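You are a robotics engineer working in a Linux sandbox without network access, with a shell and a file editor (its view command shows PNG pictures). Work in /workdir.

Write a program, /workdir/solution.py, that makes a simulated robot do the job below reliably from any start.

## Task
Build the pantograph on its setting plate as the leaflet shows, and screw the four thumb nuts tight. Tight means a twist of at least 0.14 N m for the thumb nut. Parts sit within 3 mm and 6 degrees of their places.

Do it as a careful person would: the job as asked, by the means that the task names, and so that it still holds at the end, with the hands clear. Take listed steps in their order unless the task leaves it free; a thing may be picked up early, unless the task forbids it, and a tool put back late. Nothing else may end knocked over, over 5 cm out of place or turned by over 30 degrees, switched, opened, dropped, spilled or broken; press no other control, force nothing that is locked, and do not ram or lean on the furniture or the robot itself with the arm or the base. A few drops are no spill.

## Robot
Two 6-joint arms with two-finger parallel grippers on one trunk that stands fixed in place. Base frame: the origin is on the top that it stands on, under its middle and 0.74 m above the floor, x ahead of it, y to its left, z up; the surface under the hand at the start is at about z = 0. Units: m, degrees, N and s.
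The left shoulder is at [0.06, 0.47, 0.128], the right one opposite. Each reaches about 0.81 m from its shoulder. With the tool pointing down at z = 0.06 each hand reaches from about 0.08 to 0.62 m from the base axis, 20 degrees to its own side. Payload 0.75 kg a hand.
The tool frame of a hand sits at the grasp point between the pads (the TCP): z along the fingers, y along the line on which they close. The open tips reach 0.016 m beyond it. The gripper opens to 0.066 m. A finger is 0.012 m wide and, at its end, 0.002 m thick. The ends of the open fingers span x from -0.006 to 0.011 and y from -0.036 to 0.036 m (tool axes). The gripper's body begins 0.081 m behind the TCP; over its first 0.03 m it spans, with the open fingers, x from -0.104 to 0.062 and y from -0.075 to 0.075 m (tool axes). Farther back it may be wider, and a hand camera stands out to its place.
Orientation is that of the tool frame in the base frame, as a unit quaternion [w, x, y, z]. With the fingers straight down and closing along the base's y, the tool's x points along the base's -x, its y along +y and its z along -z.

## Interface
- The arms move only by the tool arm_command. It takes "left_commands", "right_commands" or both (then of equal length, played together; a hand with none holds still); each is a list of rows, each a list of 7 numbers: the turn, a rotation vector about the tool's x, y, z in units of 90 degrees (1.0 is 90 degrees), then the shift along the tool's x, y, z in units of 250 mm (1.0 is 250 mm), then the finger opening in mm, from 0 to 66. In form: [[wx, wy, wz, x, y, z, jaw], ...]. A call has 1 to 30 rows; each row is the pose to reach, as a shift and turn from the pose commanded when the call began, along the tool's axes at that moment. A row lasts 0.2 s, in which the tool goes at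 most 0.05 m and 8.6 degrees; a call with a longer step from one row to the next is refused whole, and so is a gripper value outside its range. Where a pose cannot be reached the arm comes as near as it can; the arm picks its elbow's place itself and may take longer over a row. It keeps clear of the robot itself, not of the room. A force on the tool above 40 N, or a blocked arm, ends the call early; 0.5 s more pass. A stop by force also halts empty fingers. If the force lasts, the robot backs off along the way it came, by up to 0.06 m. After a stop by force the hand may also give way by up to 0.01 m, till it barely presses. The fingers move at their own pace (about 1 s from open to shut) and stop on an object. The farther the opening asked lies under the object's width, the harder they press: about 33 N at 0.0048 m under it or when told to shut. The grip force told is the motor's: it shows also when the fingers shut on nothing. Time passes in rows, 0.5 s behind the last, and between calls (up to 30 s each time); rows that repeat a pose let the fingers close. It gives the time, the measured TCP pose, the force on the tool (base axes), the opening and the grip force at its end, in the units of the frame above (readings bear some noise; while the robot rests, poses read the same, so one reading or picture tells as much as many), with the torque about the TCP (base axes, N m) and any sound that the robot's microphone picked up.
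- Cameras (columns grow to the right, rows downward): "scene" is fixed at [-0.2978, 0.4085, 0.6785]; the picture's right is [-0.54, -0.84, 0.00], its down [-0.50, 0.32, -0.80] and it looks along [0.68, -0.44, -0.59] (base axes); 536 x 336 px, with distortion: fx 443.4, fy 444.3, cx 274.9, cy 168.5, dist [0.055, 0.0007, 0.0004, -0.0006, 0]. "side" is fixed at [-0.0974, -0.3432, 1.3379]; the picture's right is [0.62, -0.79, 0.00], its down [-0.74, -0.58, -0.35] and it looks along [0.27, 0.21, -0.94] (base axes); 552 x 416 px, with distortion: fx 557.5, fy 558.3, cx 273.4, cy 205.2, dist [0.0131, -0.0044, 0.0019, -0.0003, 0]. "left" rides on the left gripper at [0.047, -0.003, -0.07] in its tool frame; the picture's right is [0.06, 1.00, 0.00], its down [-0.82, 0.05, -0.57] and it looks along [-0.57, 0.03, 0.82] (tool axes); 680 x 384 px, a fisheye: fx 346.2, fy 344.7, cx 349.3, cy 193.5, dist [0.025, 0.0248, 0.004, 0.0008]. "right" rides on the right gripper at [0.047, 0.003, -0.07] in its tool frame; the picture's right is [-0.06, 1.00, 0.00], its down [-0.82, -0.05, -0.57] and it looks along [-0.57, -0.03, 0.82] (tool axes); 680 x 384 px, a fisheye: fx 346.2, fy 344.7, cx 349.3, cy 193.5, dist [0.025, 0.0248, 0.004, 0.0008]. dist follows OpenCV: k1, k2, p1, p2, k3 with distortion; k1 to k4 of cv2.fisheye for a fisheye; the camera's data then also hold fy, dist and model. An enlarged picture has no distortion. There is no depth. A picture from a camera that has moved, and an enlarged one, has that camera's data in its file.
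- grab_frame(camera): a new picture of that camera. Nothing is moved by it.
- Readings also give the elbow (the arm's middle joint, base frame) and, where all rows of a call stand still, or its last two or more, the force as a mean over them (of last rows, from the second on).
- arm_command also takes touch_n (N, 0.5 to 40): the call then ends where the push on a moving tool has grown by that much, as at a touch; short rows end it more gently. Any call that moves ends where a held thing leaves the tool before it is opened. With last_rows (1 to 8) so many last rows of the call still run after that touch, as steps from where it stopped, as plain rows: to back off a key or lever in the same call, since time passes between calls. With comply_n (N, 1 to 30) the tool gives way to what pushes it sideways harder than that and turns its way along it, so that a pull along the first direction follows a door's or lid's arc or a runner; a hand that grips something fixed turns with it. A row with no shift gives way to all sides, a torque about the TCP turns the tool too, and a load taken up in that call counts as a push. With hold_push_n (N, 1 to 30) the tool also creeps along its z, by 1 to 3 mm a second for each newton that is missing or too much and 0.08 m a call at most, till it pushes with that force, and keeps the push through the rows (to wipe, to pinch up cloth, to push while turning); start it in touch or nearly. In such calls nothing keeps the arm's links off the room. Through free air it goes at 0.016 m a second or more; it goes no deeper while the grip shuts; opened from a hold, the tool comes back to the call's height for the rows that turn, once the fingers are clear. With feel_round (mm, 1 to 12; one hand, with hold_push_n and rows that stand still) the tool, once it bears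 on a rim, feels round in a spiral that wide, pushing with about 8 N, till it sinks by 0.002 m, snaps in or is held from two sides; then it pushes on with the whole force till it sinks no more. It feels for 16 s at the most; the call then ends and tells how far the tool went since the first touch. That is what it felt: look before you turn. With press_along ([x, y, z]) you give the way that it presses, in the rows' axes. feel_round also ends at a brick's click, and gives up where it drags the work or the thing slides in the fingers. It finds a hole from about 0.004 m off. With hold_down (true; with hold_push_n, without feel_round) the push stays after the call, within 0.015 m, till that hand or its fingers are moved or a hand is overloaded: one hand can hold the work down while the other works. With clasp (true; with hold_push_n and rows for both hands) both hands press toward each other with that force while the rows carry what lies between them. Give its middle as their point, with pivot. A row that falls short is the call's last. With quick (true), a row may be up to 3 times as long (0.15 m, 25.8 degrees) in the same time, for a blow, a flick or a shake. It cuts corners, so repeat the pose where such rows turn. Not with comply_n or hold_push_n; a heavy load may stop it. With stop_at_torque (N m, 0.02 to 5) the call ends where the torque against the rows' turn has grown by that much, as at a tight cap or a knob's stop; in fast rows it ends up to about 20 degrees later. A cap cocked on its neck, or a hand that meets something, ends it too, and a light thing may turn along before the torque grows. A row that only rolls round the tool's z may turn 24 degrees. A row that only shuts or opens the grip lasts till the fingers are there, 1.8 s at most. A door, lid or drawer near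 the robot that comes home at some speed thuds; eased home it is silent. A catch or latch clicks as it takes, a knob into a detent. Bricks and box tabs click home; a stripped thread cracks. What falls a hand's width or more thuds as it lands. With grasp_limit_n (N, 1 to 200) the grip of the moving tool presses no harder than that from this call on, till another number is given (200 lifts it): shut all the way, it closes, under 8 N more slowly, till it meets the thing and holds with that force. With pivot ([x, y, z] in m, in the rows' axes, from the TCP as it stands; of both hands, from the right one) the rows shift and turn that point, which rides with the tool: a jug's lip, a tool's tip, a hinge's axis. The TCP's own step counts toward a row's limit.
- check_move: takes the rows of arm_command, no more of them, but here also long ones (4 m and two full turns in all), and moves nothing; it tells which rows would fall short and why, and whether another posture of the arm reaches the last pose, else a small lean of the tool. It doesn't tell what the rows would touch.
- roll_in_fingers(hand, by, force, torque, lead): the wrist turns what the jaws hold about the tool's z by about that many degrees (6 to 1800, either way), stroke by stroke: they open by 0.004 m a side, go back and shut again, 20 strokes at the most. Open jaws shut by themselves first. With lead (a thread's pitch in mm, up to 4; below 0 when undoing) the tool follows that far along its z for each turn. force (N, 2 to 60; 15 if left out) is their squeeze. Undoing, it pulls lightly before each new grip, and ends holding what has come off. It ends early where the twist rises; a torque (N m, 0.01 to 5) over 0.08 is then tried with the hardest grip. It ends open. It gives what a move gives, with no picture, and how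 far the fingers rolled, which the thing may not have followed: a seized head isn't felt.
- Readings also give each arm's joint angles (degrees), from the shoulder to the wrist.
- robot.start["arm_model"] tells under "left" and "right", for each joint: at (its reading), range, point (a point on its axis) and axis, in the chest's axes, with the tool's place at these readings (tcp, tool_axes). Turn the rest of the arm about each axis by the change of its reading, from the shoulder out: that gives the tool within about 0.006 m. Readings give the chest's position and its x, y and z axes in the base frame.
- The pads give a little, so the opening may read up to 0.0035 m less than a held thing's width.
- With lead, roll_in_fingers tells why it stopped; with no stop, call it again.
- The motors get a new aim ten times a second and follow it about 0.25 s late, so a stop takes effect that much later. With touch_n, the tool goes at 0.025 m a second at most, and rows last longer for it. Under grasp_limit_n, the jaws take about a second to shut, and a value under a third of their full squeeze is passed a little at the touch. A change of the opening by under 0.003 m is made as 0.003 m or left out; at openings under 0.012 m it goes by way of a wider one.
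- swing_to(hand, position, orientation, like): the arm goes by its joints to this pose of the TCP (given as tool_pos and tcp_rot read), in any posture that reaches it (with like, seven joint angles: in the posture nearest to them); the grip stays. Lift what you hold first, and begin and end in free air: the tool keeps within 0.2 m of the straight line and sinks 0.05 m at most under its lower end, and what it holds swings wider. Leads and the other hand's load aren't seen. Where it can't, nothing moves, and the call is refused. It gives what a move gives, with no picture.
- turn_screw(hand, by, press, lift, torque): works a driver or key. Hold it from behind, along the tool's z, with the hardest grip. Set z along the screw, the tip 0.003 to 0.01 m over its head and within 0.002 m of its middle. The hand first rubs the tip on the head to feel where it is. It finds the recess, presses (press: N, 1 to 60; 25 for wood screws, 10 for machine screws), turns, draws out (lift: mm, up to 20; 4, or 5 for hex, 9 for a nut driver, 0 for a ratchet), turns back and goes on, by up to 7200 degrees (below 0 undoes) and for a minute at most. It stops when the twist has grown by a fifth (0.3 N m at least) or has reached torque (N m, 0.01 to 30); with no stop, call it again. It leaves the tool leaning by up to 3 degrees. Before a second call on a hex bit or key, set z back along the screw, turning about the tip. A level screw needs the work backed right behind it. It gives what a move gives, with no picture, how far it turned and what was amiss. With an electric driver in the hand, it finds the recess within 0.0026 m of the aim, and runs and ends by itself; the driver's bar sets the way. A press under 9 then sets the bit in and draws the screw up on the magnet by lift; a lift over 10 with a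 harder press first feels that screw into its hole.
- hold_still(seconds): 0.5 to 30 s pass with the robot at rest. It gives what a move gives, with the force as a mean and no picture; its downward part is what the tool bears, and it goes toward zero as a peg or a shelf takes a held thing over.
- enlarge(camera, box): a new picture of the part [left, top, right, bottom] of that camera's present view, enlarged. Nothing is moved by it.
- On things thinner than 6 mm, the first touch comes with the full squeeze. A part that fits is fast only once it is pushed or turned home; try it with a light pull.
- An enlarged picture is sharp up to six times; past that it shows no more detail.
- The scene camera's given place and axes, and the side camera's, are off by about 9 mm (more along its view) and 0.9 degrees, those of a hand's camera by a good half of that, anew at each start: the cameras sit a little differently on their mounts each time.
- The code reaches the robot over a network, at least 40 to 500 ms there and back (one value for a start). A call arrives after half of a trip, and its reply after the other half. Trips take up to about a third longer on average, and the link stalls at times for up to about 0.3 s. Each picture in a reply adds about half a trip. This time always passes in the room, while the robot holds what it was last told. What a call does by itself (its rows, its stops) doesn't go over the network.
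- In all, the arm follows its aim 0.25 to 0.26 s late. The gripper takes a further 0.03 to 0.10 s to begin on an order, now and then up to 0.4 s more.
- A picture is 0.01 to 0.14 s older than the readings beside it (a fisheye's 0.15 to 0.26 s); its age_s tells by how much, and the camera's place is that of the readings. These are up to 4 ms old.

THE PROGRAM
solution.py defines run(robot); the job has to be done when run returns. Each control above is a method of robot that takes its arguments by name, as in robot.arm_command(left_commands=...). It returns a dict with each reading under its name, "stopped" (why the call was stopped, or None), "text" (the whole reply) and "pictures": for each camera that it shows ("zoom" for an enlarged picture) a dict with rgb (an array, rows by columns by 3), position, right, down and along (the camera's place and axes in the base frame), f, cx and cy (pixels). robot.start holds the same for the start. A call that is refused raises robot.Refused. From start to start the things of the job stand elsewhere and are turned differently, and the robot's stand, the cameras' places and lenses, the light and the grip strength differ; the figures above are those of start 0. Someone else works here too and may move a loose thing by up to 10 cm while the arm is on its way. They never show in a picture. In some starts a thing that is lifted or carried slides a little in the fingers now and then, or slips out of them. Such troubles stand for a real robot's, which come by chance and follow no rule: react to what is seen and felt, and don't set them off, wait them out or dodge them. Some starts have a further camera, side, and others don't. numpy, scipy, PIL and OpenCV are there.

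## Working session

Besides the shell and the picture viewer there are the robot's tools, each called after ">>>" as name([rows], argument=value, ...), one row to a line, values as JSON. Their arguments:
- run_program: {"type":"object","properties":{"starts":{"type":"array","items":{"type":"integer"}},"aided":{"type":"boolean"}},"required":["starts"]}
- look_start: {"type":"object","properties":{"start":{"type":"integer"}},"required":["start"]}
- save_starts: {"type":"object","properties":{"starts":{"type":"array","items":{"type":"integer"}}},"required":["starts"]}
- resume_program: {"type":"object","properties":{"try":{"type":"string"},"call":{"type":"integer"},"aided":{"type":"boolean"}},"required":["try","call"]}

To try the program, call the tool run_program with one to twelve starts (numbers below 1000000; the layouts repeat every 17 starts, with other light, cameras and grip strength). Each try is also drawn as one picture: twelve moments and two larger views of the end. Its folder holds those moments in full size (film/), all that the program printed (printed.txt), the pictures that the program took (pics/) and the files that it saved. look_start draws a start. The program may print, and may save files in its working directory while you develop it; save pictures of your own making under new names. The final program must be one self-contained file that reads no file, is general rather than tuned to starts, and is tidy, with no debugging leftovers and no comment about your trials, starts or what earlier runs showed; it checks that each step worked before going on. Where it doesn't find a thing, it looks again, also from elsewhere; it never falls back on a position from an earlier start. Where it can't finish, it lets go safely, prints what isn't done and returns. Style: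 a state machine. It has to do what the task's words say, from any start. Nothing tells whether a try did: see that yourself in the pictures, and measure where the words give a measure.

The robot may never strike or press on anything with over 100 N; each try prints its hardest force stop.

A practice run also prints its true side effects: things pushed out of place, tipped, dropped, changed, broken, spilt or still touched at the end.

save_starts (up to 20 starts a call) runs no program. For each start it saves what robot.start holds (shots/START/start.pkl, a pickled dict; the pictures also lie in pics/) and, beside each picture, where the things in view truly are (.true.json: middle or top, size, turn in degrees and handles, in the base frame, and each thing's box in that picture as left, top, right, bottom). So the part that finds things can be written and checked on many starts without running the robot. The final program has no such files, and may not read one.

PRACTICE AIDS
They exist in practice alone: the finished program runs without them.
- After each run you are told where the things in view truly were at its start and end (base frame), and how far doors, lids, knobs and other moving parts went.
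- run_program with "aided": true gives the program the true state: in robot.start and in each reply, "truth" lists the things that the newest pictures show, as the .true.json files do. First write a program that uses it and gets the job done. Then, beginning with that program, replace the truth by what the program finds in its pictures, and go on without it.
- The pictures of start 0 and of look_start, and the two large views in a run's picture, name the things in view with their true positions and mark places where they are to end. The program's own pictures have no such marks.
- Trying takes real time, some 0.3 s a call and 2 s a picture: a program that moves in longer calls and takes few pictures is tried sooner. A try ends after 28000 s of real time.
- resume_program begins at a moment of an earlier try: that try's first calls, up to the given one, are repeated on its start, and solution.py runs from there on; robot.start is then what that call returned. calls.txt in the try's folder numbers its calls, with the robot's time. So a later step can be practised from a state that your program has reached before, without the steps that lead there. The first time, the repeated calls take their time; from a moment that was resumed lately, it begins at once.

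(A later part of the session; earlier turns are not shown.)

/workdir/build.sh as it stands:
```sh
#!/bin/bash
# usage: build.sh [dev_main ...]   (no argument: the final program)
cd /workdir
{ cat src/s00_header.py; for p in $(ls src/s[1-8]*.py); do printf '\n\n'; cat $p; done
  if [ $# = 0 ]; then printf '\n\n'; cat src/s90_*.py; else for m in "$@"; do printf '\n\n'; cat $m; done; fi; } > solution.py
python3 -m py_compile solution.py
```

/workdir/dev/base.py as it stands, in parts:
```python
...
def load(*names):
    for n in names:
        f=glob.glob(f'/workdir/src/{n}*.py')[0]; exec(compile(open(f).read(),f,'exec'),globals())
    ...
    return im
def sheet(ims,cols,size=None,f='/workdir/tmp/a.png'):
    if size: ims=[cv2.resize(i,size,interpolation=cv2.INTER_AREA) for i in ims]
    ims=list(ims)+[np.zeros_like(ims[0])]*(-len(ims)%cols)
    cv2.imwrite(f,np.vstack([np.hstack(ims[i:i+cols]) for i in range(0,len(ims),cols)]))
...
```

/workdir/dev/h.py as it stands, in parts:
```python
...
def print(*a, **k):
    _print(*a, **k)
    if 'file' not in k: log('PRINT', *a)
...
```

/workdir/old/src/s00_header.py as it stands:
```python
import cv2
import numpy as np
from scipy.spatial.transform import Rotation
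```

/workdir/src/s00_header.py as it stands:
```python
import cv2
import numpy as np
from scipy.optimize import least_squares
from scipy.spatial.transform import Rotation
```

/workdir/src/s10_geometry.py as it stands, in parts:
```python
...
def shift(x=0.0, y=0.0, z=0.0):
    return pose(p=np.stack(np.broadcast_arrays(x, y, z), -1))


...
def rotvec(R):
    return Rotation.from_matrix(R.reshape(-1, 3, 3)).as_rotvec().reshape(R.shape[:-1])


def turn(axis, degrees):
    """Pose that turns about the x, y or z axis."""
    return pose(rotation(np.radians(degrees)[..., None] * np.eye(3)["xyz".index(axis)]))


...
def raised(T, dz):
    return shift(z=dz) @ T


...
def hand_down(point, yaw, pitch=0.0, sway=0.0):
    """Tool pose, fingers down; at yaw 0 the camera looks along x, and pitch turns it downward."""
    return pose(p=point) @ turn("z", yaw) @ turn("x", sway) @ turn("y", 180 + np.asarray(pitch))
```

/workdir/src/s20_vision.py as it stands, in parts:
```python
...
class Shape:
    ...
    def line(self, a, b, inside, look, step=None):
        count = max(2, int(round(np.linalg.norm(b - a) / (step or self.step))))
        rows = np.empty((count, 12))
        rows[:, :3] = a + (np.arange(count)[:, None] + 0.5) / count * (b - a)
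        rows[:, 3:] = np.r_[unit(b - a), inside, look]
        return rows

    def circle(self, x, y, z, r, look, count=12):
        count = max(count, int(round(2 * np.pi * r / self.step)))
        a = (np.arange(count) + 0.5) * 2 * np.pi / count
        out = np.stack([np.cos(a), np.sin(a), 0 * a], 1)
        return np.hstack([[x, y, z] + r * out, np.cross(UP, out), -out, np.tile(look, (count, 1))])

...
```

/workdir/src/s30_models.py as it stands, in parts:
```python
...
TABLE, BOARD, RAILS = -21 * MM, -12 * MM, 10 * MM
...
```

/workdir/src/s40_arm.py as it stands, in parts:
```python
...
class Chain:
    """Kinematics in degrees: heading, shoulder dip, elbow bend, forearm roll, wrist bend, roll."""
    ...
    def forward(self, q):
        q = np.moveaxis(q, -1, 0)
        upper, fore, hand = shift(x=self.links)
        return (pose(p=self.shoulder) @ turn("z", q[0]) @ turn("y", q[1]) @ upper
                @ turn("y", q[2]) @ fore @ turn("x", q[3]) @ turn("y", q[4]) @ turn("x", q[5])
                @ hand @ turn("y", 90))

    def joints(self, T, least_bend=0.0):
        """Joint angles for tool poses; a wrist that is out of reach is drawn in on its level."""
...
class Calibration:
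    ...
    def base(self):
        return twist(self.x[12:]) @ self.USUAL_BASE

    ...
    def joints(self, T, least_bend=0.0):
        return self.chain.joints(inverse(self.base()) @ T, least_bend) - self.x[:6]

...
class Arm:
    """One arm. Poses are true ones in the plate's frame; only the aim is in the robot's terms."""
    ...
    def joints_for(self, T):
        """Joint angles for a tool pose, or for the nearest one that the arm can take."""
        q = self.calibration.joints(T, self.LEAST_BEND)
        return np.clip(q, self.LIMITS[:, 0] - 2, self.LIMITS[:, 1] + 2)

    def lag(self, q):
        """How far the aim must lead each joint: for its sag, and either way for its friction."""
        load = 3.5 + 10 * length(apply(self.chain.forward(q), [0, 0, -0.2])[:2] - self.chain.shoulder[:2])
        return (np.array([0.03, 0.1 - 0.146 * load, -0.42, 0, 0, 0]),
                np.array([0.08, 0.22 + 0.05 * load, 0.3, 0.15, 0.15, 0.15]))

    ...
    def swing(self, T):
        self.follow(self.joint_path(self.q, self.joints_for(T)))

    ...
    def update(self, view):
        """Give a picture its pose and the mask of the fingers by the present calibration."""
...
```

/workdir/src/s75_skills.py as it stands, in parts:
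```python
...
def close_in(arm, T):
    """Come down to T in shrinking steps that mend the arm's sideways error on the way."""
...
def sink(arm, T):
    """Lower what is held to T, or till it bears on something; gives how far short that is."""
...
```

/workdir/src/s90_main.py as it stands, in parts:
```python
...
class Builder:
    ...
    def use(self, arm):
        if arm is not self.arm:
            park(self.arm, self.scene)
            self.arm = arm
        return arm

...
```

```bash
cd /workdir; cut -c1-230 runs/018_start7/log.txt
```

```text
[  134 #69] restored /workdir/runs/012_start7/state_0069_pick.pkl joint diff 0.2
[  134 #69] pick post B right w 66.0
[  141 #72]   refit post sup 0.81 n 152 moved [0.25 0.94 0.14] [-0.04  0.04 -0.19]
[  146 #77]   close_in 0.4,0.0,10.2 0.1,-0.1,5.4 -0.2,-0.5,0.8 -0.2,0.1,-0.3 rot [ 0.07 -0.18  0.04] F [1.3, 1.9, 3.2]
[  148 #79] carry post B right w 20.7
[  152 #81]   refit post sup 0.85 n 114 moved [0.05 0.42 0.07] [0.25 0.26 0.14]
[  152 #81] seat post B right w 20.7
[  152 #82]   plate at seat [-0.83 -0.13  0.16] [-0.03 -0.09 -0.1 ]
[  157 #88]   close_in 0.4,0.3,7.2 -0.3,-0.1,2.2 -0.7,0.2,1.1 -0.2,-0.4,-2.1 0.3,-0.1,-2.0 rot [-0.47 -0.01 -0.03] F [4.5, 6.6, -0.7]
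[  160 #91]   sink -0.2,0.7,6.3 -0.5,0.1,1.5 -0.2,0.1,-0.0 rot [-0.24 -0.12  0.12] F [8.1, 11.0, 1.4]
[  162 #93] verify post B right w 33.9
[  164 #95]   plate at seat [ 0.04 -0.03  1.22] [-0.06 -0.01 -0.16]
[  168 #97]   plate at seat [-0.02  0.1   0.07] [-0.02  0.03  0.01]
[  168 #97]   refit post sup 0.73 n 272 moved [-0.5   0.34 -0.03] [ 0.66  0.33 -0.09]
[  168 #97] choose post B right w 65.7
[  168 #97] inspect post A right w 65.7
[  178 #103]   locate post sup 0.77 n 338 at [ -15.14 -375.45   -1.05] tilt 0.3 gap 0.9
[  178 #103]   plan post A right part [ -15.14 -375.45  -12.  ] [  -0.     -0.   -101.17] lean 20 FINAL
[  178 #103] pick post A right w 65.7
[  187 #106]   refit post sup 0.82 n 153 moved [0.66 1.31 0.12] [-0.    0.05 -0.27]
[  194 #114]   close_in 0.9,-0.3,8.6 0.9,0.1,5.6 -0.1,0.7,2.5 -1.0,0.7,0.2 0.3,-1.2,-0.7 -1.4,-0.4,-2.7 -0.1,-0.2,-2.1 rot [ 0.16  0.03 -0.22] F [-1.3, -0.1, 3.4]
[  196 #116] carry post A right w 20.7
[  202 #119]   refit post sup 0.81 n 111 moved [-0.16  0.41 -0.1 ] [0.25 0.45 0.11]
[  202 #119] seat post A right w 20.7
[  202 #120]   plate at seat [-0.16 -0.    0.32] [ 0.06 -0.04 -0.18]
[  205 #124]   close_in -1.1,-1.1,2.5 0.9,-1.6,-1.4 -0.3,-0.1,-1.7 rot [-0.8   0.    0.17] F [3.4, 5.7, 1.8]
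[  208 #128]   sink -0.8,0.2,1.8 -0.8,0.4,1.7 -0.7,0.5,1.8 -0.5,0.7,1.7 rot [-0.22 -0.1   0.33] F [6.4, 13.8, 8.8]
[  211 #130] verify post A right w 33.9
[  213 #132]   plate at seat [-0.12  0.51  0.08] [ 0.11 -0.07 -0.1 ]
[  220 #135]   plate at seat [ 0.04 -0.05  0.77] [ 0.09  0.05 -0.04]
[  220 #135]   refit post sup 0.64 n 283 moved [ 0.46  0.19 -0.22] [ 0.35 -0.06  0.17]
[  220 #135] choose post A right w 65.7
[  220 #135] inspect post C right w 65.7
[  230 #141]   locate post sup 0.71 n 361 at [-144.46 -230.3    -1.28] tilt 1.2 gap 0.7
[  230 #141]   plan post C right part [-144.46 -230.3   -12.  ] [ -0.    -0.   -84.48] lean 0 FINAL
[  230 #141] pick post C right w 65.7
[  234 #143]   refit post sup 0.89 n 154 moved [-0.33 -0.11  0.07] [-0.14  0.03 -0.56]
[  241 #151]   close_in -2.1,0.2,8.5 0.0,1.1,6.7 -0.3,-0.3,2.0 -0.4,-0.2,-0.4 -0.4,-0.5,-1.5 0.2,-1.2,-2.0 -0.5,-0.7,-2.3 rot [-0.06  0.01 -0.07] F [-1.3, -3.1, 2.6]
[  244 #153] carry post C right w 20.7
[  247 #155]   refit post sup 0.79 n 114 moved [-0.65  0.4   0.04] [0.19 0.14 0.18]
[  247 #155] seat post C right w 20.7
[  247 #156]   plate at seat [-0.2   0.42  0.06] [ 0.14 -0.12 -0.02]
[  251 #161]   close_in 0.8,0.2,8.3 0.3,-0.4,3.7 0.3,-0.5,1.2 0.3,0.2,-0.5 rot [-0.13 -0.22 -0.17] F [0.3, 0.8, 3.3]
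[  257 #168]   sink -0.5,0.1,4.6 -0.6,-0.2,1.7 -0.7,-0.1,0.7 -0.7,0.0,0.6 -0.6,-0.0,0.7 -0.6,-0.0,0.7 -0.6,-0.0,0.7 rot [ 0.11 -0.13 -0.17] F [-6.0, -6.5, 13.3]
[  259 #170] verify post C right w 33.9
[  262 #172]   plate at seat [ 0.01 -0.    0.04] [-0.03 -0.   -0.05]
[  268 #175]   plate at seat [-0.03  0.21 -0.19] [ 0.09  0.14 -0.05]
[  268 #175]   refit post sup 0.69 n 284 moved [-0.3  -0.44 -0.37] [0.16 0.09 0.03]
[  268 #175] choose post C right w 65.7
[  268 #175] inspect post D right w 65.7
[  277 #181]   locate post sup 0.55 n 312 at [ 135.92 -380.02   -2.05] tilt 0.8 gap -0.2
[  277 #181]   plan post D right part [ 135.92 -380.02  -12.  ] [  -0.      0.   -165.54] lean 0 FINAL
[  277 #181] pick post D right w 65.7
[  280 #183]   refit post sup 0.82 n 155 moved [ 0.05 -0.07  0.05] [-0.11  0.09  1.06]
[  287 #191]   close_in -0.3,0.8,10.1 0.5,-0.3,4.8 -0.0,-0.3,1.8 -0.6,0.8,-0.1 -0.4,-0.3,-1.0 0.6,-0.3,-1.0 -1.5,-0.5,-2.6 rot [-0.19  0.24 -0.24] F [2.4, 2.1, 2.0]
[  289 #193] carry post D right w 21.0
[  294 #196]   refit post sup 0.85 n 110 moved [-0.11  0.37  0.48] [ 0.19  0.48 -0.26]
[  294 #196] seat post D right w 20.7
[  294 #197]   plate at seat [-0.17  0.53  0.4 ] [0.08 0.06 0.06]
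[  299 #203]   close_in -0.1,-0.8,7.8 0.1,-0.2,4.7 -0.6,0.5,0.8 -0.1,-0.5,-3.3 0.1,-0.1,-3.4 rot [-0.04 -0.13 -0.18] F [-2.5, -4.9, 1.1]
[  303 #208]   sink 0.2,-0.1,0.9 -0.1,-0.0,0.9 -0.1,0.4,0.8 -0.2,0.3,0.5 -0.2,0.3,0.4 rot [ 0.12  0.03 -0.01] F [-5.5, -12.9, 2.2]
[  306 #210] verify post D right w 33.9
[  308 #212]   plate at seat [-0.19  0.63  0.27] [ 0.16  0.03 -0.04]
[  315 #215]   plate at seat [0.21 0.54 0.67] [ 0.03  0.16 -0.12]
[  315 #215]   refit post sup 0.66 n 284 moved [-0.04 -0.19 -0.27] [-0.37  0.34  0.13]
[  315 #215] choose post D right w 65.7
[  315 #215] dev stop
[  315 #215] end; cpu 10
```

```bash
cd /workdir; cat > dev/e1.py <<'EOF'
import pickle
def run(robot):
    a = Arm(robot, 'right'); rec = []; rng = np.random.default_rng(1)
    a.calibration.USUAL_BASE = np.eye(4)
    go = a.aim_joints; tag = [0]
    def aim_joints(q):
        q0, a0 = a.q, a.chain.joints(a.aim); go(q); rec.append(dict(tag=tag[0], q0=q0, a0=a0, q=a.q, a=q, r=rd[0], goal=a.joints_for(G[0])))
    take = a.take; rd = [0]; G = [0]
    def tk(r): rd[0] = np.delete(r['right_joint angles'], 2); return take(r)
    a.take = tk; a.aim_joints = aim_joints
    nud = a.nudge
    def nudge(T): G[0] = T; nud(T)
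    a.nudge = nudge
    for p, lean in (((0.34, -0.04), 0), ((0.41, 0.0), 5), ((0.2, -0.25), 0), ((0.33, -0.36), 20), ((0.25, 0.02), 0), ((0.15, -0.2), -30)):
        for k in range(5):
            T = hand_down((p[0] + rng.uniform(-.01, .01), p[1] + rng.uniform(-.01, .01), 0.11), rng.uniform(-60, 60), lean); tag[0] += 1
            a.swing(shift(*rng.uniform(-.05, .05, 2), 0.05) @ T); a.swing(raised(T, 0.03))
            close_in(a, T); sink(a, raised(T, -0.008))
    pickle.dump(dict(rec=rec, chain=a.chain.__dict__), open('rec.pkl', 'wb'))
EOF
./build.sh dev/e1.py
```

```text
(no output)
```

>>> run_program(starts=[7,0])

```text
start 7: the program crashed; ended at 305 s after 307 calls; force stops 0; side effects: none; picture: runs/019_start7/film.png
truly, at the start (base frame, m): long bar middle [0.33, 0.373, 0.035], turned 1.0 degrees; short bar middle [0.332, 0.278, 0.035], turned 1.0 degrees; pencil bar middle [0.319, 0.325, 0.043], turned 1.0 degrees; short bar middle [0.329, 0.421, 0.035], turned 1.0 degrees; joint post middle [0.196, -0.191, 0.028], turned -174.0 degrees; joint post middle [0.327, -0.332, 0.028], turned 170.0 degrees; joint post middle [0.478, -0.335, 0.028], turned 16.0 degrees; joint post middle [0.349, -0.188, 0.028], turned -154.0 degrees; thumb nut middle [0.25, -0.333, 0.015], turned 105.0 degrees; thumb nut middle [0.138, -0.23, 0.006], turned -76.0 degrees; thumb nut middle [0.369, -0.34, 0.015], turned -126.0 degrees; thumb nut middle [0.408, -0.158, 0.015], turned -178.0 degrees; setting plate middle [0.336, 0.043, 0.026], turned -89.0 degrees; pantograph board middle [0.336, 0.043, 0.016], turned -89.0 degrees; pantograph leaflet middle [0.611, 0.07, 0.133], turned -87.0 degrees
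truly, at the end (base frame, m): long bar middle [0.33, 0.373, 0.035], turned 1.0 degrees; short bar middle [0.332, 0.278, 0.035], turned 1.0 degrees; pencil bar middle [0.319, 0.325, 0.043], turned 1.0 degrees; short bar middle [0.329, 0.421, 0.035], turned 1.0 degrees; joint post middle [0.196, -0.191, 0.028], turned -174.0 degrees; joint post middle [0.327, -0.332, 0.028], turned 170.0 degrees; joint post middle [0.478, -0.335, 0.028], turned 16.0 degrees; joint post middle [0.349, -0.188, 0.028], turned -154.0 degrees; thumb nut middle [0.25, -0.333, 0.015], turned 105.0 degrees; thumb nut middle [0.138, -0.23, 0.006], turned -76.0 degrees; thumb nut middle [0.369, -0.34, 0.015], turned -126.0 degrees; thumb nut middle [0.408, -0.158, 0.015], turned -178.0 degrees; setting plate middle [0.336, 0.043, 0.026], turned -89.0 degrees; pantograph board middle [0.336, 0.043, 0.016], turned -89.0 degrees; pantograph leaflet middle [0.611, 0.07, 0.133], turned -87.0 degrees
Traceback (most recent call last):
  File "solution.py", line 1550, in run
    a.swing(shift(*rng.uniform(-.05, .05, 2), 0.05) @ T); a.swing(raised(T, 0.03))
                                                          ~~~~~~~^^^^^^^^^^^^^^^^^
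  File "solution.py", line 838, in swing
    self.follow(self.joint_path(self.q, self.joints_for(T)))
    ~~~~~~~~~~~^^^^^^^^^^^^^^^^^^^^^^^^^^^^^^^^^^^^^^^^^^^^^
  File "solution.py", line 828, in follow
    self.play(aims + aims[-1:])
    ~~~~~~~~~^^^^^^^^^^^^^^^^^^
  File "solution.py", line 810, in play
    self.arrive(self.robot.arm_command(**{self.name + "_commands": rows.tolist()}, **options), part[-1])
    ~~~~~~~~~~~^^^^^^^^^^^^^^^^^^^^^^^^^^^^^^^^^^^^^^^^^^^^^^^^^^^^^^^^^^^^^^^^^^^^^^^^^^^^^^^^^^^^^^^^^
  File "solution.py", line 817, in arrive
    raise Mishap(f"the {self.name} arm stopped: {reply['stopped']}")
<run_path>.Mishap: the right arm stopped: stopped in row 3 (right hand): the arm was blocked (upper arm on something outside); the commanded pose is now the measured one

start 0: the program crashed; ended at 235 s after 237 calls; force stops 0; side effects: none; picture: runs/019_start0/film.png
truly, at the start (base frame, m): long bar middle [0.328, 0.284, 0.035], turned 7.0 degrees; short bar middle [0.339, 0.19, 0.035], turned 7.0 degrees; pencil bar middle [0.321, 0.235, 0.043], turned 7.0 degrees; short bar middle [0.322, 0.332, 0.035], turned 7.0 degrees; joint post middle [0.221, -0.201, 0.024], turned -130.0 degrees; joint post middle [0.497, -0.295, 0.028], turned 8.0 degrees; joint post middle [0.353, -0.448, 0.028], turned 46.0 degrees; joint post middle [0.298, -0.264, 0.028], turned -164.0 degrees; thumb nut middle [0.306, -0.433, 0.015], turned -64.0 degrees; thumb nut middle [0.264, -0.321, 0.015], turned -24.0 degrees; thumb nut middle [0.455, -0.33, 0.015], turned 84.0 degrees; thumb nut middle [0.554, -0.3, 0.011], turned 155.0 degrees; setting plate middle [0.366, -0.044, 0.026], turned -83.0 degrees; pantograph board middle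 [0.366, -0.044, 0.016], turned -83.0 degrees; pantograph leaflet middle [0.631, -0.028, 0.133], turned -83.0 degrees
truly, at the end (base frame, m): long bar middle [0.328, 0.284, 0.035], turned 7.0 degrees; short bar middle [0.339, 0.19, 0.035], turned 7.0 degrees; pencil bar middle [0.321, 0.235, 0.043], turned 7.0 degrees; short bar middle [0.322, 0.332, 0.035], turned 7.0 degrees; joint post middle [0.221, -0.201, 0.024], turned -130.0 degrees; joint post middle [0.497, -0.295, 0.028], turned 8.0 degrees; joint post middle [0.353, -0.448, 0.028], turned 46.0 degrees; joint post middle [0.298, -0.264, 0.028], turned -164.0 degrees; thumb nut middle [0.306, -0.433, 0.015], turned -64.0 degrees; thumb nut middle [0.264, -0.321, 0.015], turned -24.0 degrees; thumb nut middle [0.455, -0.33, 0.015], turned 84.0 degrees; thumb nut middle [0.554, -0.3, 0.011], turned 155.0 degrees; setting plate middle [0.366, -0.044, 0.026], turned -83.0 degrees; pantograph board middle [0.366, -0.044, 0.016], turned -83.0 degrees; pantograph leaflet middle [0.631, -0.028, 0.133], turned -83.0 degrees
Traceback (most recent call last):
  File "solution.py", line 1551, in run
    close_in(a, T); sink(a, raised(T, -0.008))
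    ~~~~~~~~^^^^^^
  File "solution.py", line 1514, in close_in
    arm.slide(backed_off(T, 14 * MM))
    ~~~~~~~~~^^^^^^^^^^^^^^^^^^^^^^^^
  File "solution.py", line 844, in slide
    self.follow(self.joints_for(poses))
    ~~~~~~~~~~~^^^^^^^^^^^^^^^^^^^^^^^^
  File "solution.py", line 828, in follow
    self.play(aims + aims[-1:])
    ~~~~~~~~~^^^^^^^^^^^^^^^^^^
  File "solution.py", line 810, in play
    self.arrive(self.robot.arm_command(**{self.name + "_commands": rows.tolist()}, **options), part[-1])
    ~~~~~~~~~~~^^^^^^^^^^^^^^^^^^^^^^^^^^^^^^^^^^^^^^^^^^^^^^^^^^^^^^^^^^^^^^^^^^^^^^^^^^^^^^^^^^^^^^^^^
  File "solution.py", line 817, in arrive
    raise Mishap(f"the {self.name} arm stopped: {reply['stopped']}")
<run_path>.Mishap: the right arm stopped: stopped in row 3 (right hand): the arm was blocked (hand on the other arm); the commanded pose is now the measured one
```

```bash
cd /workdir; python3 - <<'EOF'
p='dev/e1.py'; s=open(p).read()
s=s.replace("    a.calibration.USUAL_BASE","    Arm(robot, 'left').swing(shift(-0.34, 0, TABLE) @ hand_down((0.30, 0.50, 0.25), 0))\n    a.calibration.USUAL_BASE")
s=s.replace("((0.2, -0.25), 0), ((0.33, -0.36), 20), ((0.25, 0.02), 0), ((0.15, -0.2), -30)","((0.26, -0.2), 0), ((0.42, -0.33), 20), ((0.25, 0.02), 0), ((0.28, -0.15), -20)")
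s=s.replace("    pickle.dump","            pickle.dump")
open(p,'w').write(s)
EOF
./build.sh dev/e1.py
```

```text
(no output)
```

>>> run_program(starts=[7,0])

```text
start 7: the program ran to its end; ended at 353 s after 354 calls; force stops 0; side effects: none; picture: runs/020_start7/film.png
truly, at the start (base frame, m): long bar middle [0.33, 0.373, 0.035], turned 1.0 degrees; short bar middle [0.332, 0.278, 0.035], turned 1.0 degrees; pencil bar middle [0.319, 0.325, 0.043], turned 1.0 degrees; short bar middle [0.329, 0.421, 0.035], turned 1.0 degrees; joint post middle [0.196, -0.191, 0.028], turned -174.0 degrees; joint post middle [0.327, -0.332, 0.028], turned 170.0 degrees; joint post middle [0.478, -0.335, 0.028], turned 16.0 degrees; joint post middle [0.349, -0.188, 0.028], turned -154.0 degrees; thumb nut middle [0.25, -0.333, 0.015], turned 105.0 degrees; thumb nut middle [0.138, -0.23, 0.006], turned -76.0 degrees; thumb nut middle [0.369, -0.34, 0.015], turned -126.0 degrees; thumb nut middle [0.408, -0.158, 0.015], turned -178.0 degrees; setting plate middle [0.336, 0.043, 0.026], turned -89.0 degrees; pantograph board middle [0.336, 0.043, 0.016], turned -89.0 degrees; pantograph leaflet middle [0.611, 0.07, 0.133], turned -87.0 degrees
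truly, at the end (base frame, m): long bar middle [0.33, 0.373, 0.035], turned 1.0 degrees; short bar middle [0.332, 0.278, 0.035], turned 1.0 degrees; pencil bar middle [0.319, 0.325, 0.043], turned 1.0 degrees; short bar middle [0.329, 0.421, 0.035], turned 1.0 degrees; joint post middle [0.196, -0.191, 0.028], turned -174.0 degrees; joint post middle [0.327, -0.332, 0.028], turned 170.0 degrees; joint post middle [0.478, -0.335, 0.028], turned 16.0 degrees; joint post middle [0.349, -0.188, 0.028], turned -154.0 degrees; thumb nut middle [0.25, -0.333, 0.015], turned 105.0 degrees; thumb nut middle [0.138, -0.23, 0.006], turned -76.0 degrees; thumb nut middle [0.369, -0.34, 0.015], turned -126.0 degrees; thumb nut middle [0.408, -0.158, 0.015], turned -178.0 degrees; setting plate middle [0.336, 0.043, 0.026], turned -89.0 degrees; pantograph board middle [0.336, 0.043, 0.016], turned -89.0 degrees; pantograph leaflet middle [0.611, 0.07, 0.133], turned -87.0 degrees

start 0: the program ran to its end; ended at 360 s after 359 calls; force stops 0; side effects: none; picture: runs/020_start0/film.png
truly, at the start (base frame, m): long bar middle [0.328, 0.284, 0.035], turned 7.0 degrees; short bar middle [0.339, 0.19, 0.035], turned 7.0 degrees; pencil bar middle [0.321, 0.235, 0.043], turned 7.0 degrees; short bar middle [0.322, 0.332, 0.035], turned 7.0 degrees; joint post middle [0.221, -0.201, 0.024], turned -130.0 degrees; joint post middle [0.497, -0.295, 0.028], turned 8.0 degrees; joint post middle [0.353, -0.448, 0.028], turned 46.0 degrees; joint post middle [0.298, -0.264, 0.028], turned -164.0 degrees; thumb nut middle [0.306, -0.433, 0.015], turned -64.0 degrees; thumb nut middle [0.264, -0.321, 0.015], turned -24.0 degrees; thumb nut middle [0.455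, -0.33, 0.015], turned 84.0 degrees; thumb nut middle [0.554, -0.3, 0.011], turned 155.0 degrees; setting plate middle [0.366, -0.044, 0.026], turned -83.0 degrees; pantograph board middle [0.366, -0.044, 0.016], turned -83.0 degrees; pantograph leaflet middle [0.631, -0.028, 0.133], turned -83.0 degrees
truly, at the end (base frame, m): long bar middle [0.328, 0.284, 0.035], turned 7.0 degrees; short bar middle [0.339, 0.19, 0.035], turned 7.0 degrees; pencil bar middle [0.321, 0.235, 0.043], turned 7.0 degrees; short bar middle [0.322, 0.332, 0.035], turned 7.0 degrees; joint post middle [0.221, -0.201, 0.024], turned -130.0 degrees; joint post middle [0.497, -0.295, 0.028], turned 8.0 degrees; joint post middle [0.353, -0.448, 0.028], turned 46.0 degrees; joint post middle [0.298, -0.264, 0.028], turned -164.0 degrees; thumb nut middle [0.306, -0.433, 0.015], turned -64.0 degrees; thumb nut middle [0.264, -0.321, 0.015], turned -24.0 degrees; thumb nut middle [0.455, -0.33, 0.015], turned 84.0 degrees; thumb nut middle [0.554, -0.3, 0.011], turned 155.0 degrees; setting plate middle [0.366, -0.044, 0.026], turned -83.0 degrees; pantograph board middle [0.366, -0.044, 0.016], turned -83.0 degrees; pantograph leaflet middle [0.631, -0.028, 0.133], turned -83.0 degrees
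```

```bash
cd /workdir; cat > dev/t.py <<'EOF'
exec(open('/workdir/dev/base.py').read())
import matplotlib; matplotlib.use('Agg'); import matplotlib.pyplot as plt
fig,ax=plt.subplots(3,6,figsize=(20,10))
for run,col in (('020_start7','b'),('020_start0','r')):
    d=pickle.load(open(f'runs/{run}/rec.pkl','rb')); ch=Chain.__new__(Chain); ch.__dict__.update(d['chain']); R=d['rec']
    for e in R: e['m']=(e['r']-ch.zeros)*ch.signs
    P=[(a,b) for a,b in zip(R,R[1:]) if a['tag']==b['tag']]
    lead=np.array([b['a']-a['m'] for a,b in P]); mv=np.array([b['m']-a['m'] for a,b in P]); da=np.array([b['a']-a['a'] for a,b in P]); lag=np.array([b['m']-b['a'] for a,b in P])
    j=np.random.default_rng(0).uniform(-.03,.03,mv.shape)
    for k in range(6):
        ax[0,k].plot(lead[:,k],mv[:,k]+j[:,k],col+'.',ms=3); ax[0,k].set_title(f'j{k} move vs (cmd - before)'); ax[0,k].grid(True)
        ax[1,k].plot(da[:,k],mv[:,k]+j[:,k],col+'.',ms=3); ax[1,k].set_title('move vs dcmd'); ax[1,k].grid(True)
        ax[2,k].plot([e['tag'] for _,e in P]+j[:,k]*10,lag[:,k],col+'.',ms=3); ax[2,k].set_title('lag by tag'); ax[2,k].grid(True)
    print('q - reading',np.array([e['q']-e['m'] for e in R]).mean(0),np.array([e['q']-e['m'] for e in R]).std(0))
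    if col=='b':
      for e in R:
        if e['tag'] in (2,7,13):
            Rz=turn('z',-e['q'][0])[:3,:3]
            print(e['tag'],'dcmd',e['a']-e['a0'],'dq',e['q']-e['q0'],'lag',e['m']-e['a'],'err',Rz@(ch.forward(e['q'])-ch.forward(e['goal']))[:3,3]*1e3)
plt.tight_layout(); plt.savefig('tmp/a.png',dpi=80)
EOF
python3 dev/t.py
```

```text
Traceback (most recent call last):
  File "/workdir/dev/t.py", line 2, in <module>
    import matplotlib; matplotlib.use('Agg'); import matplotlib.pyplot as plt
    ^^^^^^^^^^^^^^^^^
ModuleNotFoundError: No module named 'matplotlib'
```

View /workdir/tmp/a.png

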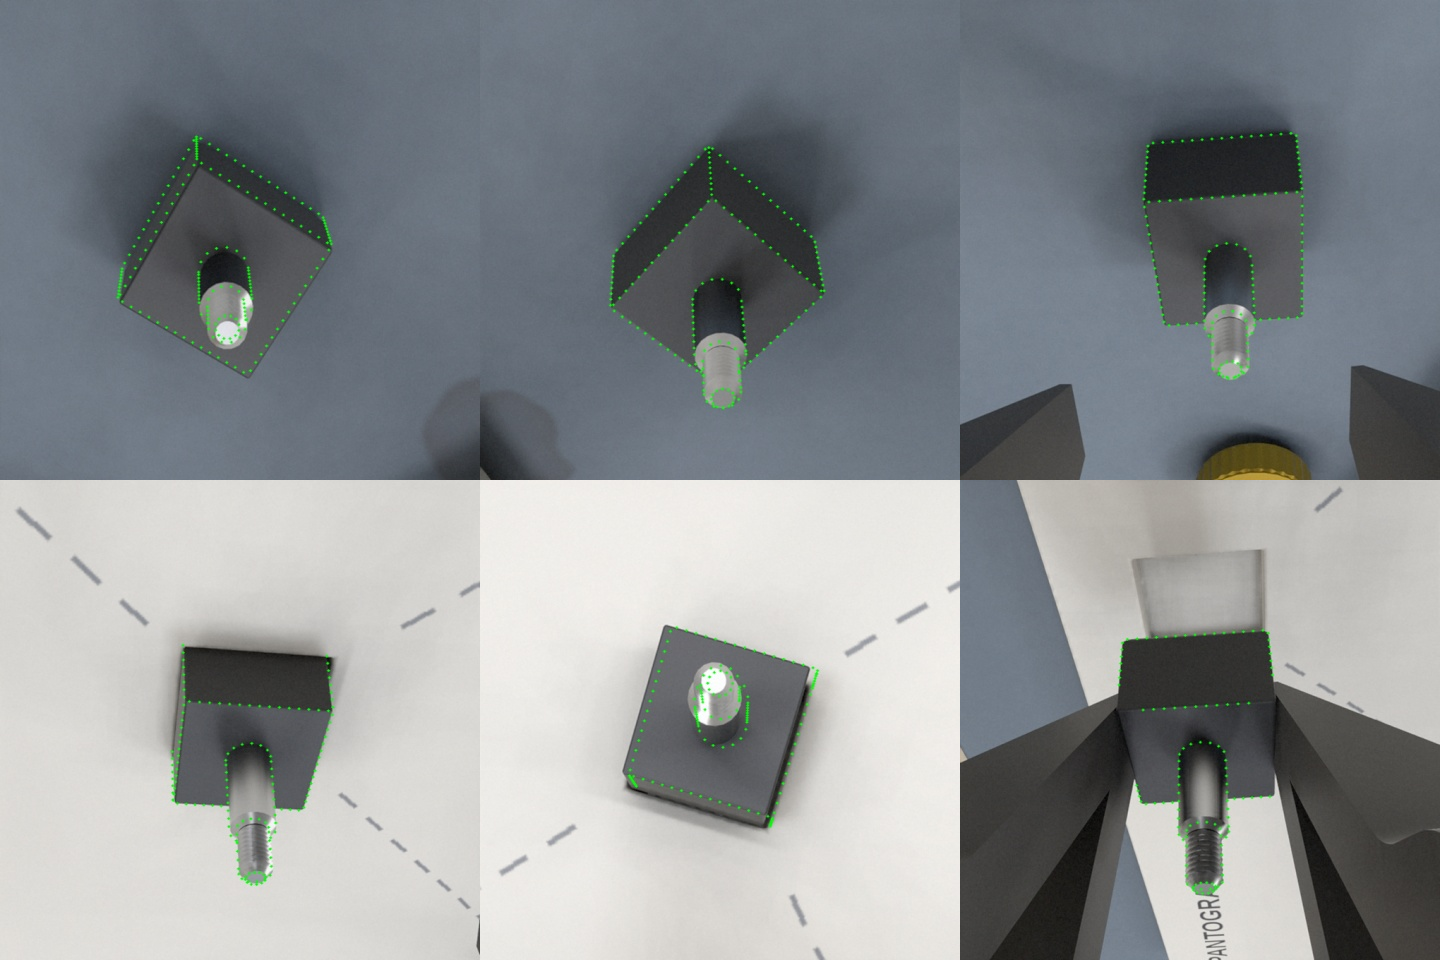

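```bash
cd /workdir; cat >> dev/base.py <<'EOF'
def plot(series,title='',size=(300,260)):
    im=np.full((size[1],size[0],3),255,np.uint8); X=np.concatenate([s[0] for s in series]); Y=np.concatenate([s[1] for s in series])
    x0,x1=np.percentile(X,[1,99]); y0,y1=np.percentile(Y,[1,99]); x0-=.05*(x1-x0); x1+=.05*(x1-x0); y0-=.05*(y1-y0); y1+=.05*(y1-y0)
    f=lambda x,y:(int(30+(x-x0)/(x1-x0+1e-9)*(size[0]-35)),int(size[1]-16-(y-y0)/(y1-y0+1e-9)*(size[1]-32)))
    st=lambda r:min([s for s in (.01,.02,.05,.1,.2,.5,1,2,5,10,20,50,100,200,500) if r/s<8]+[1000])
    for x in np.arange(np.ceil(x0/st(x1-x0)),x1/st(x1-x0))*st(x1-x0): cv2.line(im,f(x,y0),f(x,y1),(120,)*3 if x==0 else (220,)*3); cv2.putText(im,'%.3g'%x,(f(x,y0)[0]-10,size[1]-3),0,.33,(0,0,0))
    for y in np.arange(np.ceil(y0/st(y1-y0)),y1/st(y1-y0))*st(y1-y0): cv2.line(im,f(x0,y),f(x1,y),(120,)*3 if y==0 else (220,)*3); cv2.putText(im,'%.3g'%y,(0,f(x0,y)[1]+3),0,.33,(0,0,0))
    for (xs,ys),c in zip(series,((255,0,0),(0,0,255),(0,150,0),(200,0,200),(0,150,200))):
        for x,y in zip(xs,ys): cv2.circle(im,f(x,y),1,c,-1)
    cv2.putText(im,title,(30,11),0,.42,(0,0,0)); return im
EOF
cat > dev/t.py <<'EOF'
exec(open('/workdir/dev/base.py').read())
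S=[[[] for k in range(6)] for r in range(3)]
for run,col in (('020_start7','b'),('020_start0','r')):
    d=pickle.load(open(f'runs/{run}/rec.pkl','rb')); ch=Chain.__new__(Chain); ch.__dict__.update(d['chain']); R=d['rec']
    for e in R: e['m']=(e['r']-ch.zeros)*ch.signs
    P=[(a,b) for a,b in zip(R,R[1:]) if a['tag']==b['tag']]
    lead=np.array([b['a']-a['m'] for a,b in P]); mv=np.array([b['m']-a['m'] for a,b in P]); da=np.array([b['a']-a['a'] for a,b in P]); lag=np.array([b['m']-b['a'] for a,b in P])
    j=np.random.default_rng(0).uniform(-.03,.03,mv.shape)
    for k in range(6):
        S[0][k].append((lead[:,k],mv[:,k]+j[:,k])); S[1][k].append((da[:,k],mv[:,k]+j[:,k])); S[2][k].append(([e['tag'] for _,e in P]+j[:,k]*10,lag[:,k]))
    print('q - reading',np.array([e['q']-e['m'] for e in R]).mean(0),np.array([e['q']-e['m'] for e in R]).std(0))
    if col=='b':
      for e in R:
        if e['tag'] in (2,7,13):
            Rz=turn('z',-e['q'][0])[:3,:3]
            print(e['tag'],'dcmd',e['a']-e['a0'],'dq',e['q']-e['q0'],'lag',e['m']-e['a'],'err',Rz@(ch.forward(e['q'])-ch.forward(e['goal']))[:3,3]*1e3)
sheet([plot(S[r][k],f'j{k} '+('move vs cmd-before','move vs dcmd','lag by tag')[r]) for r in range(3) for k in range(6)],6)
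EOF
python3 dev/t.py
```

```text
q - reading [ 0.01  0.01  0.01  0.   -0.04  0.02] [0.04 0.11 0.2  0.06 0.13 0.06]
2 dcmd [ 0.    0.3   0.78 -0.2  -0.94 -0.19] dq [-0.03  0.35  0.57 -0.05 -0.81 -0.02] lag [ 0.08  0.35 -0.13  0.22  0.4   0.23] err [ 0.33 -0.06  0.7 ]
2 dcmd [ 0.    0.04  0.83  0.02 -0.83 -0.12] dq [-0.    0.23  0.71 -0.   -0.69 -0.  ] lag [ 0.08  0.51 -0.16  0.2   0.43  0.35] err [-0.11 -0.11 -1.1 ]
2 dcmd [ 0.    0.    0.36  0.03 -0.45 -0.13] dq [ 0.05 -0.08  1.11 -0.05 -1.18 -0.41] lag [ 0.08  0.51  0.38  0.16 -0.12 -0.02] err [-0.41  0.17 -3.1 ]
2 dcmd [ 0.    0.    0.   -0.1  -0.39  0.58] dq [-0.    0.    0.01  0.   -0.02  0.11] lag [ 0.08  0.51  0.48  0.27  0.27 -0.4 ] err [-0.41  0.17 -0.1 ]
2 dcmd [ 0.    0.    0.   -0.05 -0.12  0.23] dq [-0.01 -0.04  0.09 -0.1  -0.61  0.24] lag [ 0.08  0.51  0.48  0.21 -0.11 -0.43] err [ 1.38 -0.23 -0.1 ]
2 dcmd [ 0.    0.    0.    0.36  0.4  -0.02] dq [-0.02  0.14 -0.25  0.15  0.31  0.2 ] lag [ 0.08  0.51  0.48 -0.05 -0.41 -0.21] err [1.25 0.16 0.  ]
2 dcmd [ 0.    0.    0.   -0.26  0.36 -0.54] dq [-0.04 -0.06  0.13 -0.05  0.04 -0.03] lag [ 0.08  0.51  0.48  0.11 -0.67  0.32] err [ 0.63 -0.35 -0.1 ]
2 dcmd [ 0.    0.03  0.72  0.39 -1.11 -0.25] dq [ 0.03 -0.    0.19  0.1  -0.14 -0.56] lag [ 0.08  0.48 -0.04 -0.18  0.34  0.07] err [0.34 0.3  1.5 ]
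2 dcmd [ 0.    0.08  0.37 -0.38 -0.34  0.54] dq [ 0.    0.13  0.3  -0.11 -0.22  0.37] lag [ 0.08  0.5  -0.11  0.2   0.48 -0.17] err [-0.17 -0.03 -0.2 ]
2 dcmd [ 0.    0.03  0.43  0.01 -0.56 -0.01] dq [ 0.02  0.    0.19 -0.   -0.19  0.02] lag [ 0.08  0.57 -0.44  0.19  0.84 -0.16] err [-0.27  0.14  1.5 ]
2 dcmd [ 0.    0.03  0.31 -0.04 -0.45 -0.01] dq [-0.01  0.03  1.02 -0.05 -1.21  0.  ] lag [ 0.08  0.54  0.35  0.22  0.09 -0.15] err [-0.33 -0.13 -3.7 ]
7 dcmd [ 0.    1.71  0.   -0.42 -0.62 -0.24] dq [ 0.04  0.18  1.13 -0.27 -1.23 -0.1 ] lag [ 0.01  0.1   0.79  0.11 -0.1   0.21] err [-0.03  0.38  2.5 ]
7 dcmd [ 0.    0.66  0.   -0.12 -1.16 -0.04] dq [-0.02  1.72 -0.19  0.06 -1.12 -0.08] lag [ 0.01  0.84  1.09  0.24 -0.44  0.14] err [ 2.58  0.41 -9.6 ]
7 dcmd [ 0.    0.    0.   -0.12 -0.84 -0.01] dq [ 0.08  0.2  -0.47 -0.41 -0.46  0.1 ] lag [0.01 1.14 0.49 0.06 0.1  0.15] err [ 2.27 -0.13  0.2 ]
7 dcmd [ 0.    0.02  0.    0.25  0.67 -0.08] dq [-0.03  0.05 -0.33 -0.01  0.77 -0.35] lag [ 0.01  1.13  0.29 -0.19  0.03 -0.07] err [ 0.44 -0.47  1.3 ]
7 dcmd [0.   0.01 0.   0.15 0.3  0.37] dq [-0.01  0.12 -0.05  0.01  0.08  0.45] lag [ 0.01  1.12  0.49 -0.34 -0.27  0.06] err [ 0.62 -0.51 -0.9 ]
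7 dcmd [ 0.    0.01  0.    0.16  0.1  -0.3 ] dq [ 0.01 -0.26  0.51  0.4  -0.   -0.24] lag [ 0.01  1.11  0.49 -0.09 -0.07  0.16] err [-0.83  0.98  0.1 ]
7 dcmd [ 0.    0.    0.   -0.54 -0.78  0.29] dq [-0.01  0.18  0.41 -0.41 -1.    0.21] lag [ 0.01  1.21  1.09  0.04 -0.39 -0.03] err [ 1.59 -0.45 -4.1 ]
13 dcmd [ 0.    0.61  0.61  0.   -0.94 -0.11] dq [ 0.03  0.73  0.16 -0.   -0.56 -0.42] lag [ 0.07  0.14 -0.18  0.01  0.35 -0.1 ] err [0.72 0.14 0.7 ]
13 dcmd [ 0.    0.19  0.74 -0.13 -0.96  0.53] dq [-0.06  0.1   0.91 -0.   -1.01  0.28] lag [ 0.07  0.06  0.07  0.14  0.31 -0.23] err [-0.76 -0.22 -0.3 ]
13 dcmd [ 0.    0.3   0.21  0.41 -0.56 -0.02] dq [ 0.01  0.17  0.38  0.18 -0.87  0.19] lag [ 0.07 -0.04  0.17 -0.17  0.07 -0.01] err [ 0.12  0.44 -0.1 ]
13 dcmd [ 0.    0.27  0.14 -0.33 -0.25 -0.36] dq [-0.14  0.56 -0.   -0.01 -0.08 -0.72] lag [-0.03  0.18  0.13  0.16  0.22 -0.25] err [ 0.22 -0.36 -1.3 ]
13 dcmd [0.   0.   0.01 0.54 0.38 0.3 ] dq [ 0.02 -0.02  0.    0.27  0.1   0.5 ] lag [-0.03  0.18  0.12 -0.08 -0.15 -0.15] err [-0.14  0.62  0.1 ]
13 dcmd [ 0.    0.    0.   -0.34 -0.3  -0.5 ] dq [ 0.   -0.06  0.07 -0.09 -0.09 -0.21] lag [-0.03  0.18  0.12  0.16  0.15  0.14] err [-0.18  0.34  0.  ]
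13 dcmd [ 0.    0.1   0.4  -0.11 -0.75  0.3 ] dq [ 0.01  0.18 -0.03 -0.09 -0.24 -0.06] lag [-0.03  0.28 -0.29  0.27  0.7  -0.26] err [0.72 0.14 1.6 ]
13 dcmd [ 0.    0.    0.52 -0.05 -0.63  0.14] dq [-0.08  0.03  0.65  0.09 -0.6  -0.12] lag [-0.03  0.28 -0.21  0.31  0.63 -0.39] err [-0.88 -0.06 -0.8 ]
13 dcmd [ 0.    0.22  0.26  0.02 -0.7   0.11] dq [ 0.13  0.07  0.45 -0.53 -1.01  0.47] lag [-0.03  0.16  0.04 -0.01  0.43 -0.3 ] err [ 0.06 -0.98 -0.  ]
q - reading [ 0.03  0.05 -0.12  0.    0.09  0.04] [0.04 0.11 0.21 0.06 0.13 0.07]
```

View /workdir/tmp/a.png

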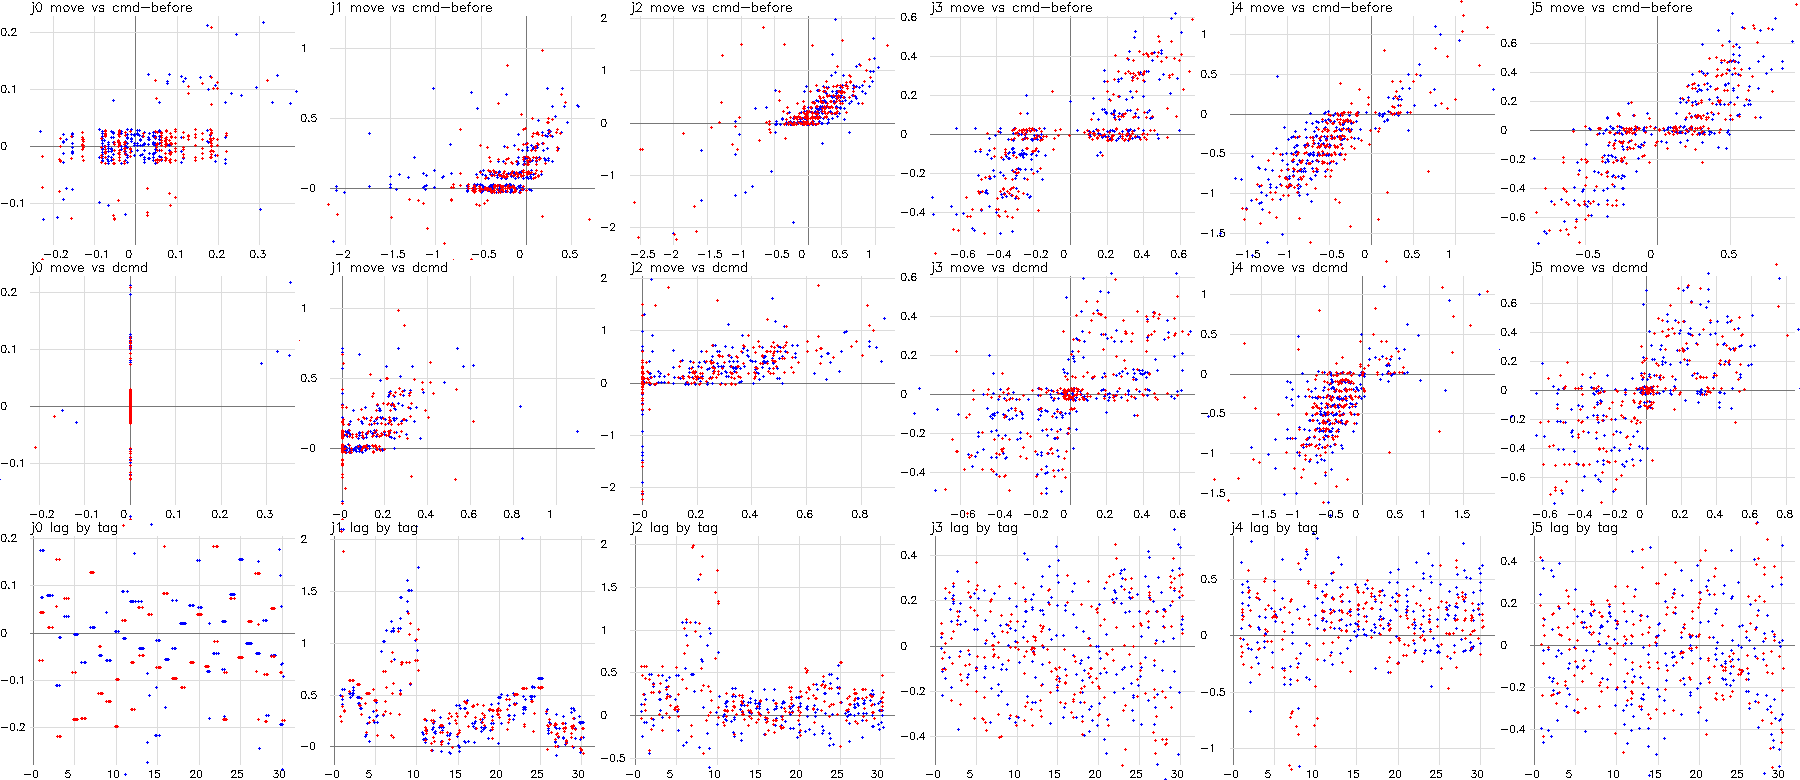

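```bash
cd /workdir; cat > dev/e1.py <<'EOF'
import pickle
def run(robot):
    a = Arm(robot, 'right'); rec = []; rng = np.random.default_rng(1)
    Arm(robot, 'left').swing(shift(-0.34, 0, TABLE) @ hand_down((0.30, 0.50, 0.25), 0))
    a.calibration.USUAL_BASE = np.eye(4)
    take = a.take; last = [0]
    def tk(r): last[0] = r; return take(r)
    a.take = tk
    def note(tag, q):
        r = last[0]; rec.append(dict(tag=tag, a=q, q=a.q, r=np.delete(r['right_joint angles'], 2), F=r['right_contact_force'], M=r['right_torque'], t=r['time_s']))
    def go(tag, q): a.aim_joints(q); note(tag, q)
    for n, (p, lean) in enumerate((((0.34, -0.04), 0), ((0.41, 0.0), 5))):
        T = hand_down((p[0], p[1], 0.14), 20, lean); a.swing(T); q = a.joints_for(T)
        for k in range(4): go('same%d' % n, q)
        for k in range(14):
            q = a.joints_for(raised(T, -0.002 * (k + 1))); go('down%d' % n, q)
            if k % 3 == 2: a.take(robot.hold_still(seconds=1.5)); note('down%d' % n, q)
        for j in (5, 3, 4):
            for k in range(14): q = q + np.eye(6)[j] * (0.15 if k < 7 else -0.15); go('j%d_%d' % (j, n), q)
    pickle.dump(dict(rec=rec, chain=a.chain.__dict__), open('rec.pkl', 'wb'))
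EOF
./build.sh dev/e1.py; cat > dev/t.py <<'EOF'
exec(open('/workdir/dev/base.py').read())
d=pickle.load(open(sorted(glob.glob('runs/*/rec.pkl'))[-1],'rb')); ch=Chain.__new__(Chain); ch.__dict__.update(d['chain']); R=d['rec']
for e in R:
    m=(e['r']-ch.zeros)*ch.signs; T=ch.forward(m); D=ch.forward(m+.01*np.eye(6))
    J=np.c_[(D[:,:3,3]-T[:3,3]),rotvec(D[:,:3,:3]@T[:3,:3].T)]/np.radians(.01)
    tau=J@np.r_[e['F'],e['M']]
    print(e['tag'],'%.1f'%e['t'],'lag',m-e['a'],'tau',tau,'err',(turn('z',-m[0])[:3,:3]@(ch.forward(e['q'])-ch.forward(e['a']))[:3,3]*1e3).round(1))
EOF
```

```text
(no output)
```

>>> run_program(starts=[7])

```text
start 7: the program ran to its end; ended at 115 s after 131 calls; force stops 0; side effects: none; picture: runs/021_start7/film.png
truly, at the start (base frame, m): long bar middle [0.33, 0.373, 0.035], turned 1.0 degrees; short bar middle [0.332, 0.278, 0.035], turned 1.0 degrees; pencil bar middle [0.319, 0.325, 0.043], turned 1.0 degrees; short bar middle [0.329, 0.421, 0.035], turned 1.0 degrees; joint post middle [0.196, -0.191, 0.028], turned -174.0 degrees; joint post middle [0.327, -0.332, 0.028], turned 170.0 degrees; joint post middle [0.478, -0.335, 0.028], turned 16.0 degrees; joint post middle [0.349, -0.188, 0.028], turned -154.0 degrees; thumb nut middle [0.25, -0.333, 0.015], turned 105.0 degrees; thumb nut middle [0.138, -0.23, 0.006], turned -76.0 degrees; thumb nut middle [0.369, -0.34, 0.015], turned -126.0 degrees; thumb nut middle [0.408, -0.158, 0.015], turned -178.0 degrees; setting plate middle [0.336, 0.043, 0.026], turned -89.0 degrees; pantograph board middle [0.336, 0.043, 0.016], turned -89.0 degrees; pantograph leaflet middle [0.611, 0.07, 0.133], turned -87.0 degrees
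truly, at the end (base frame, m): long bar middle [0.33, 0.373, 0.035], turned 1.0 degrees; short bar middle [0.332, 0.278, 0.035], turned 1.0 degrees; pencil bar middle [0.319, 0.325, 0.043], turned 1.0 degrees; short bar middle [0.329, 0.421, 0.035], turned 1.0 degrees; joint post middle [0.196, -0.191, 0.028], turned -174.0 degrees; joint post middle [0.327, -0.332, 0.028], turned 170.0 degrees; joint post middle [0.478, -0.335, 0.028], turned 16.0 degrees; joint post middle [0.349, -0.188, 0.028], turned -154.0 degrees; thumb nut middle [0.25, -0.333, 0.015], turned 105.0 degrees; thumb nut middle [0.138, -0.23, 0.006], turned -76.0 degrees; thumb nut middle [0.369, -0.34, 0.015], turned -126.0 degrees; thumb nut middle [0.408, -0.158, 0.015], turned -178.0 degrees; setting plate middle [0.336, 0.043, 0.026], turned -89.0 degrees; pantograph board middle [0.336, 0.043, 0.016], turned -89.0 degrees; pantograph leaflet middle [0.611, 0.07, 0.133], turned -87.0 degrees
```

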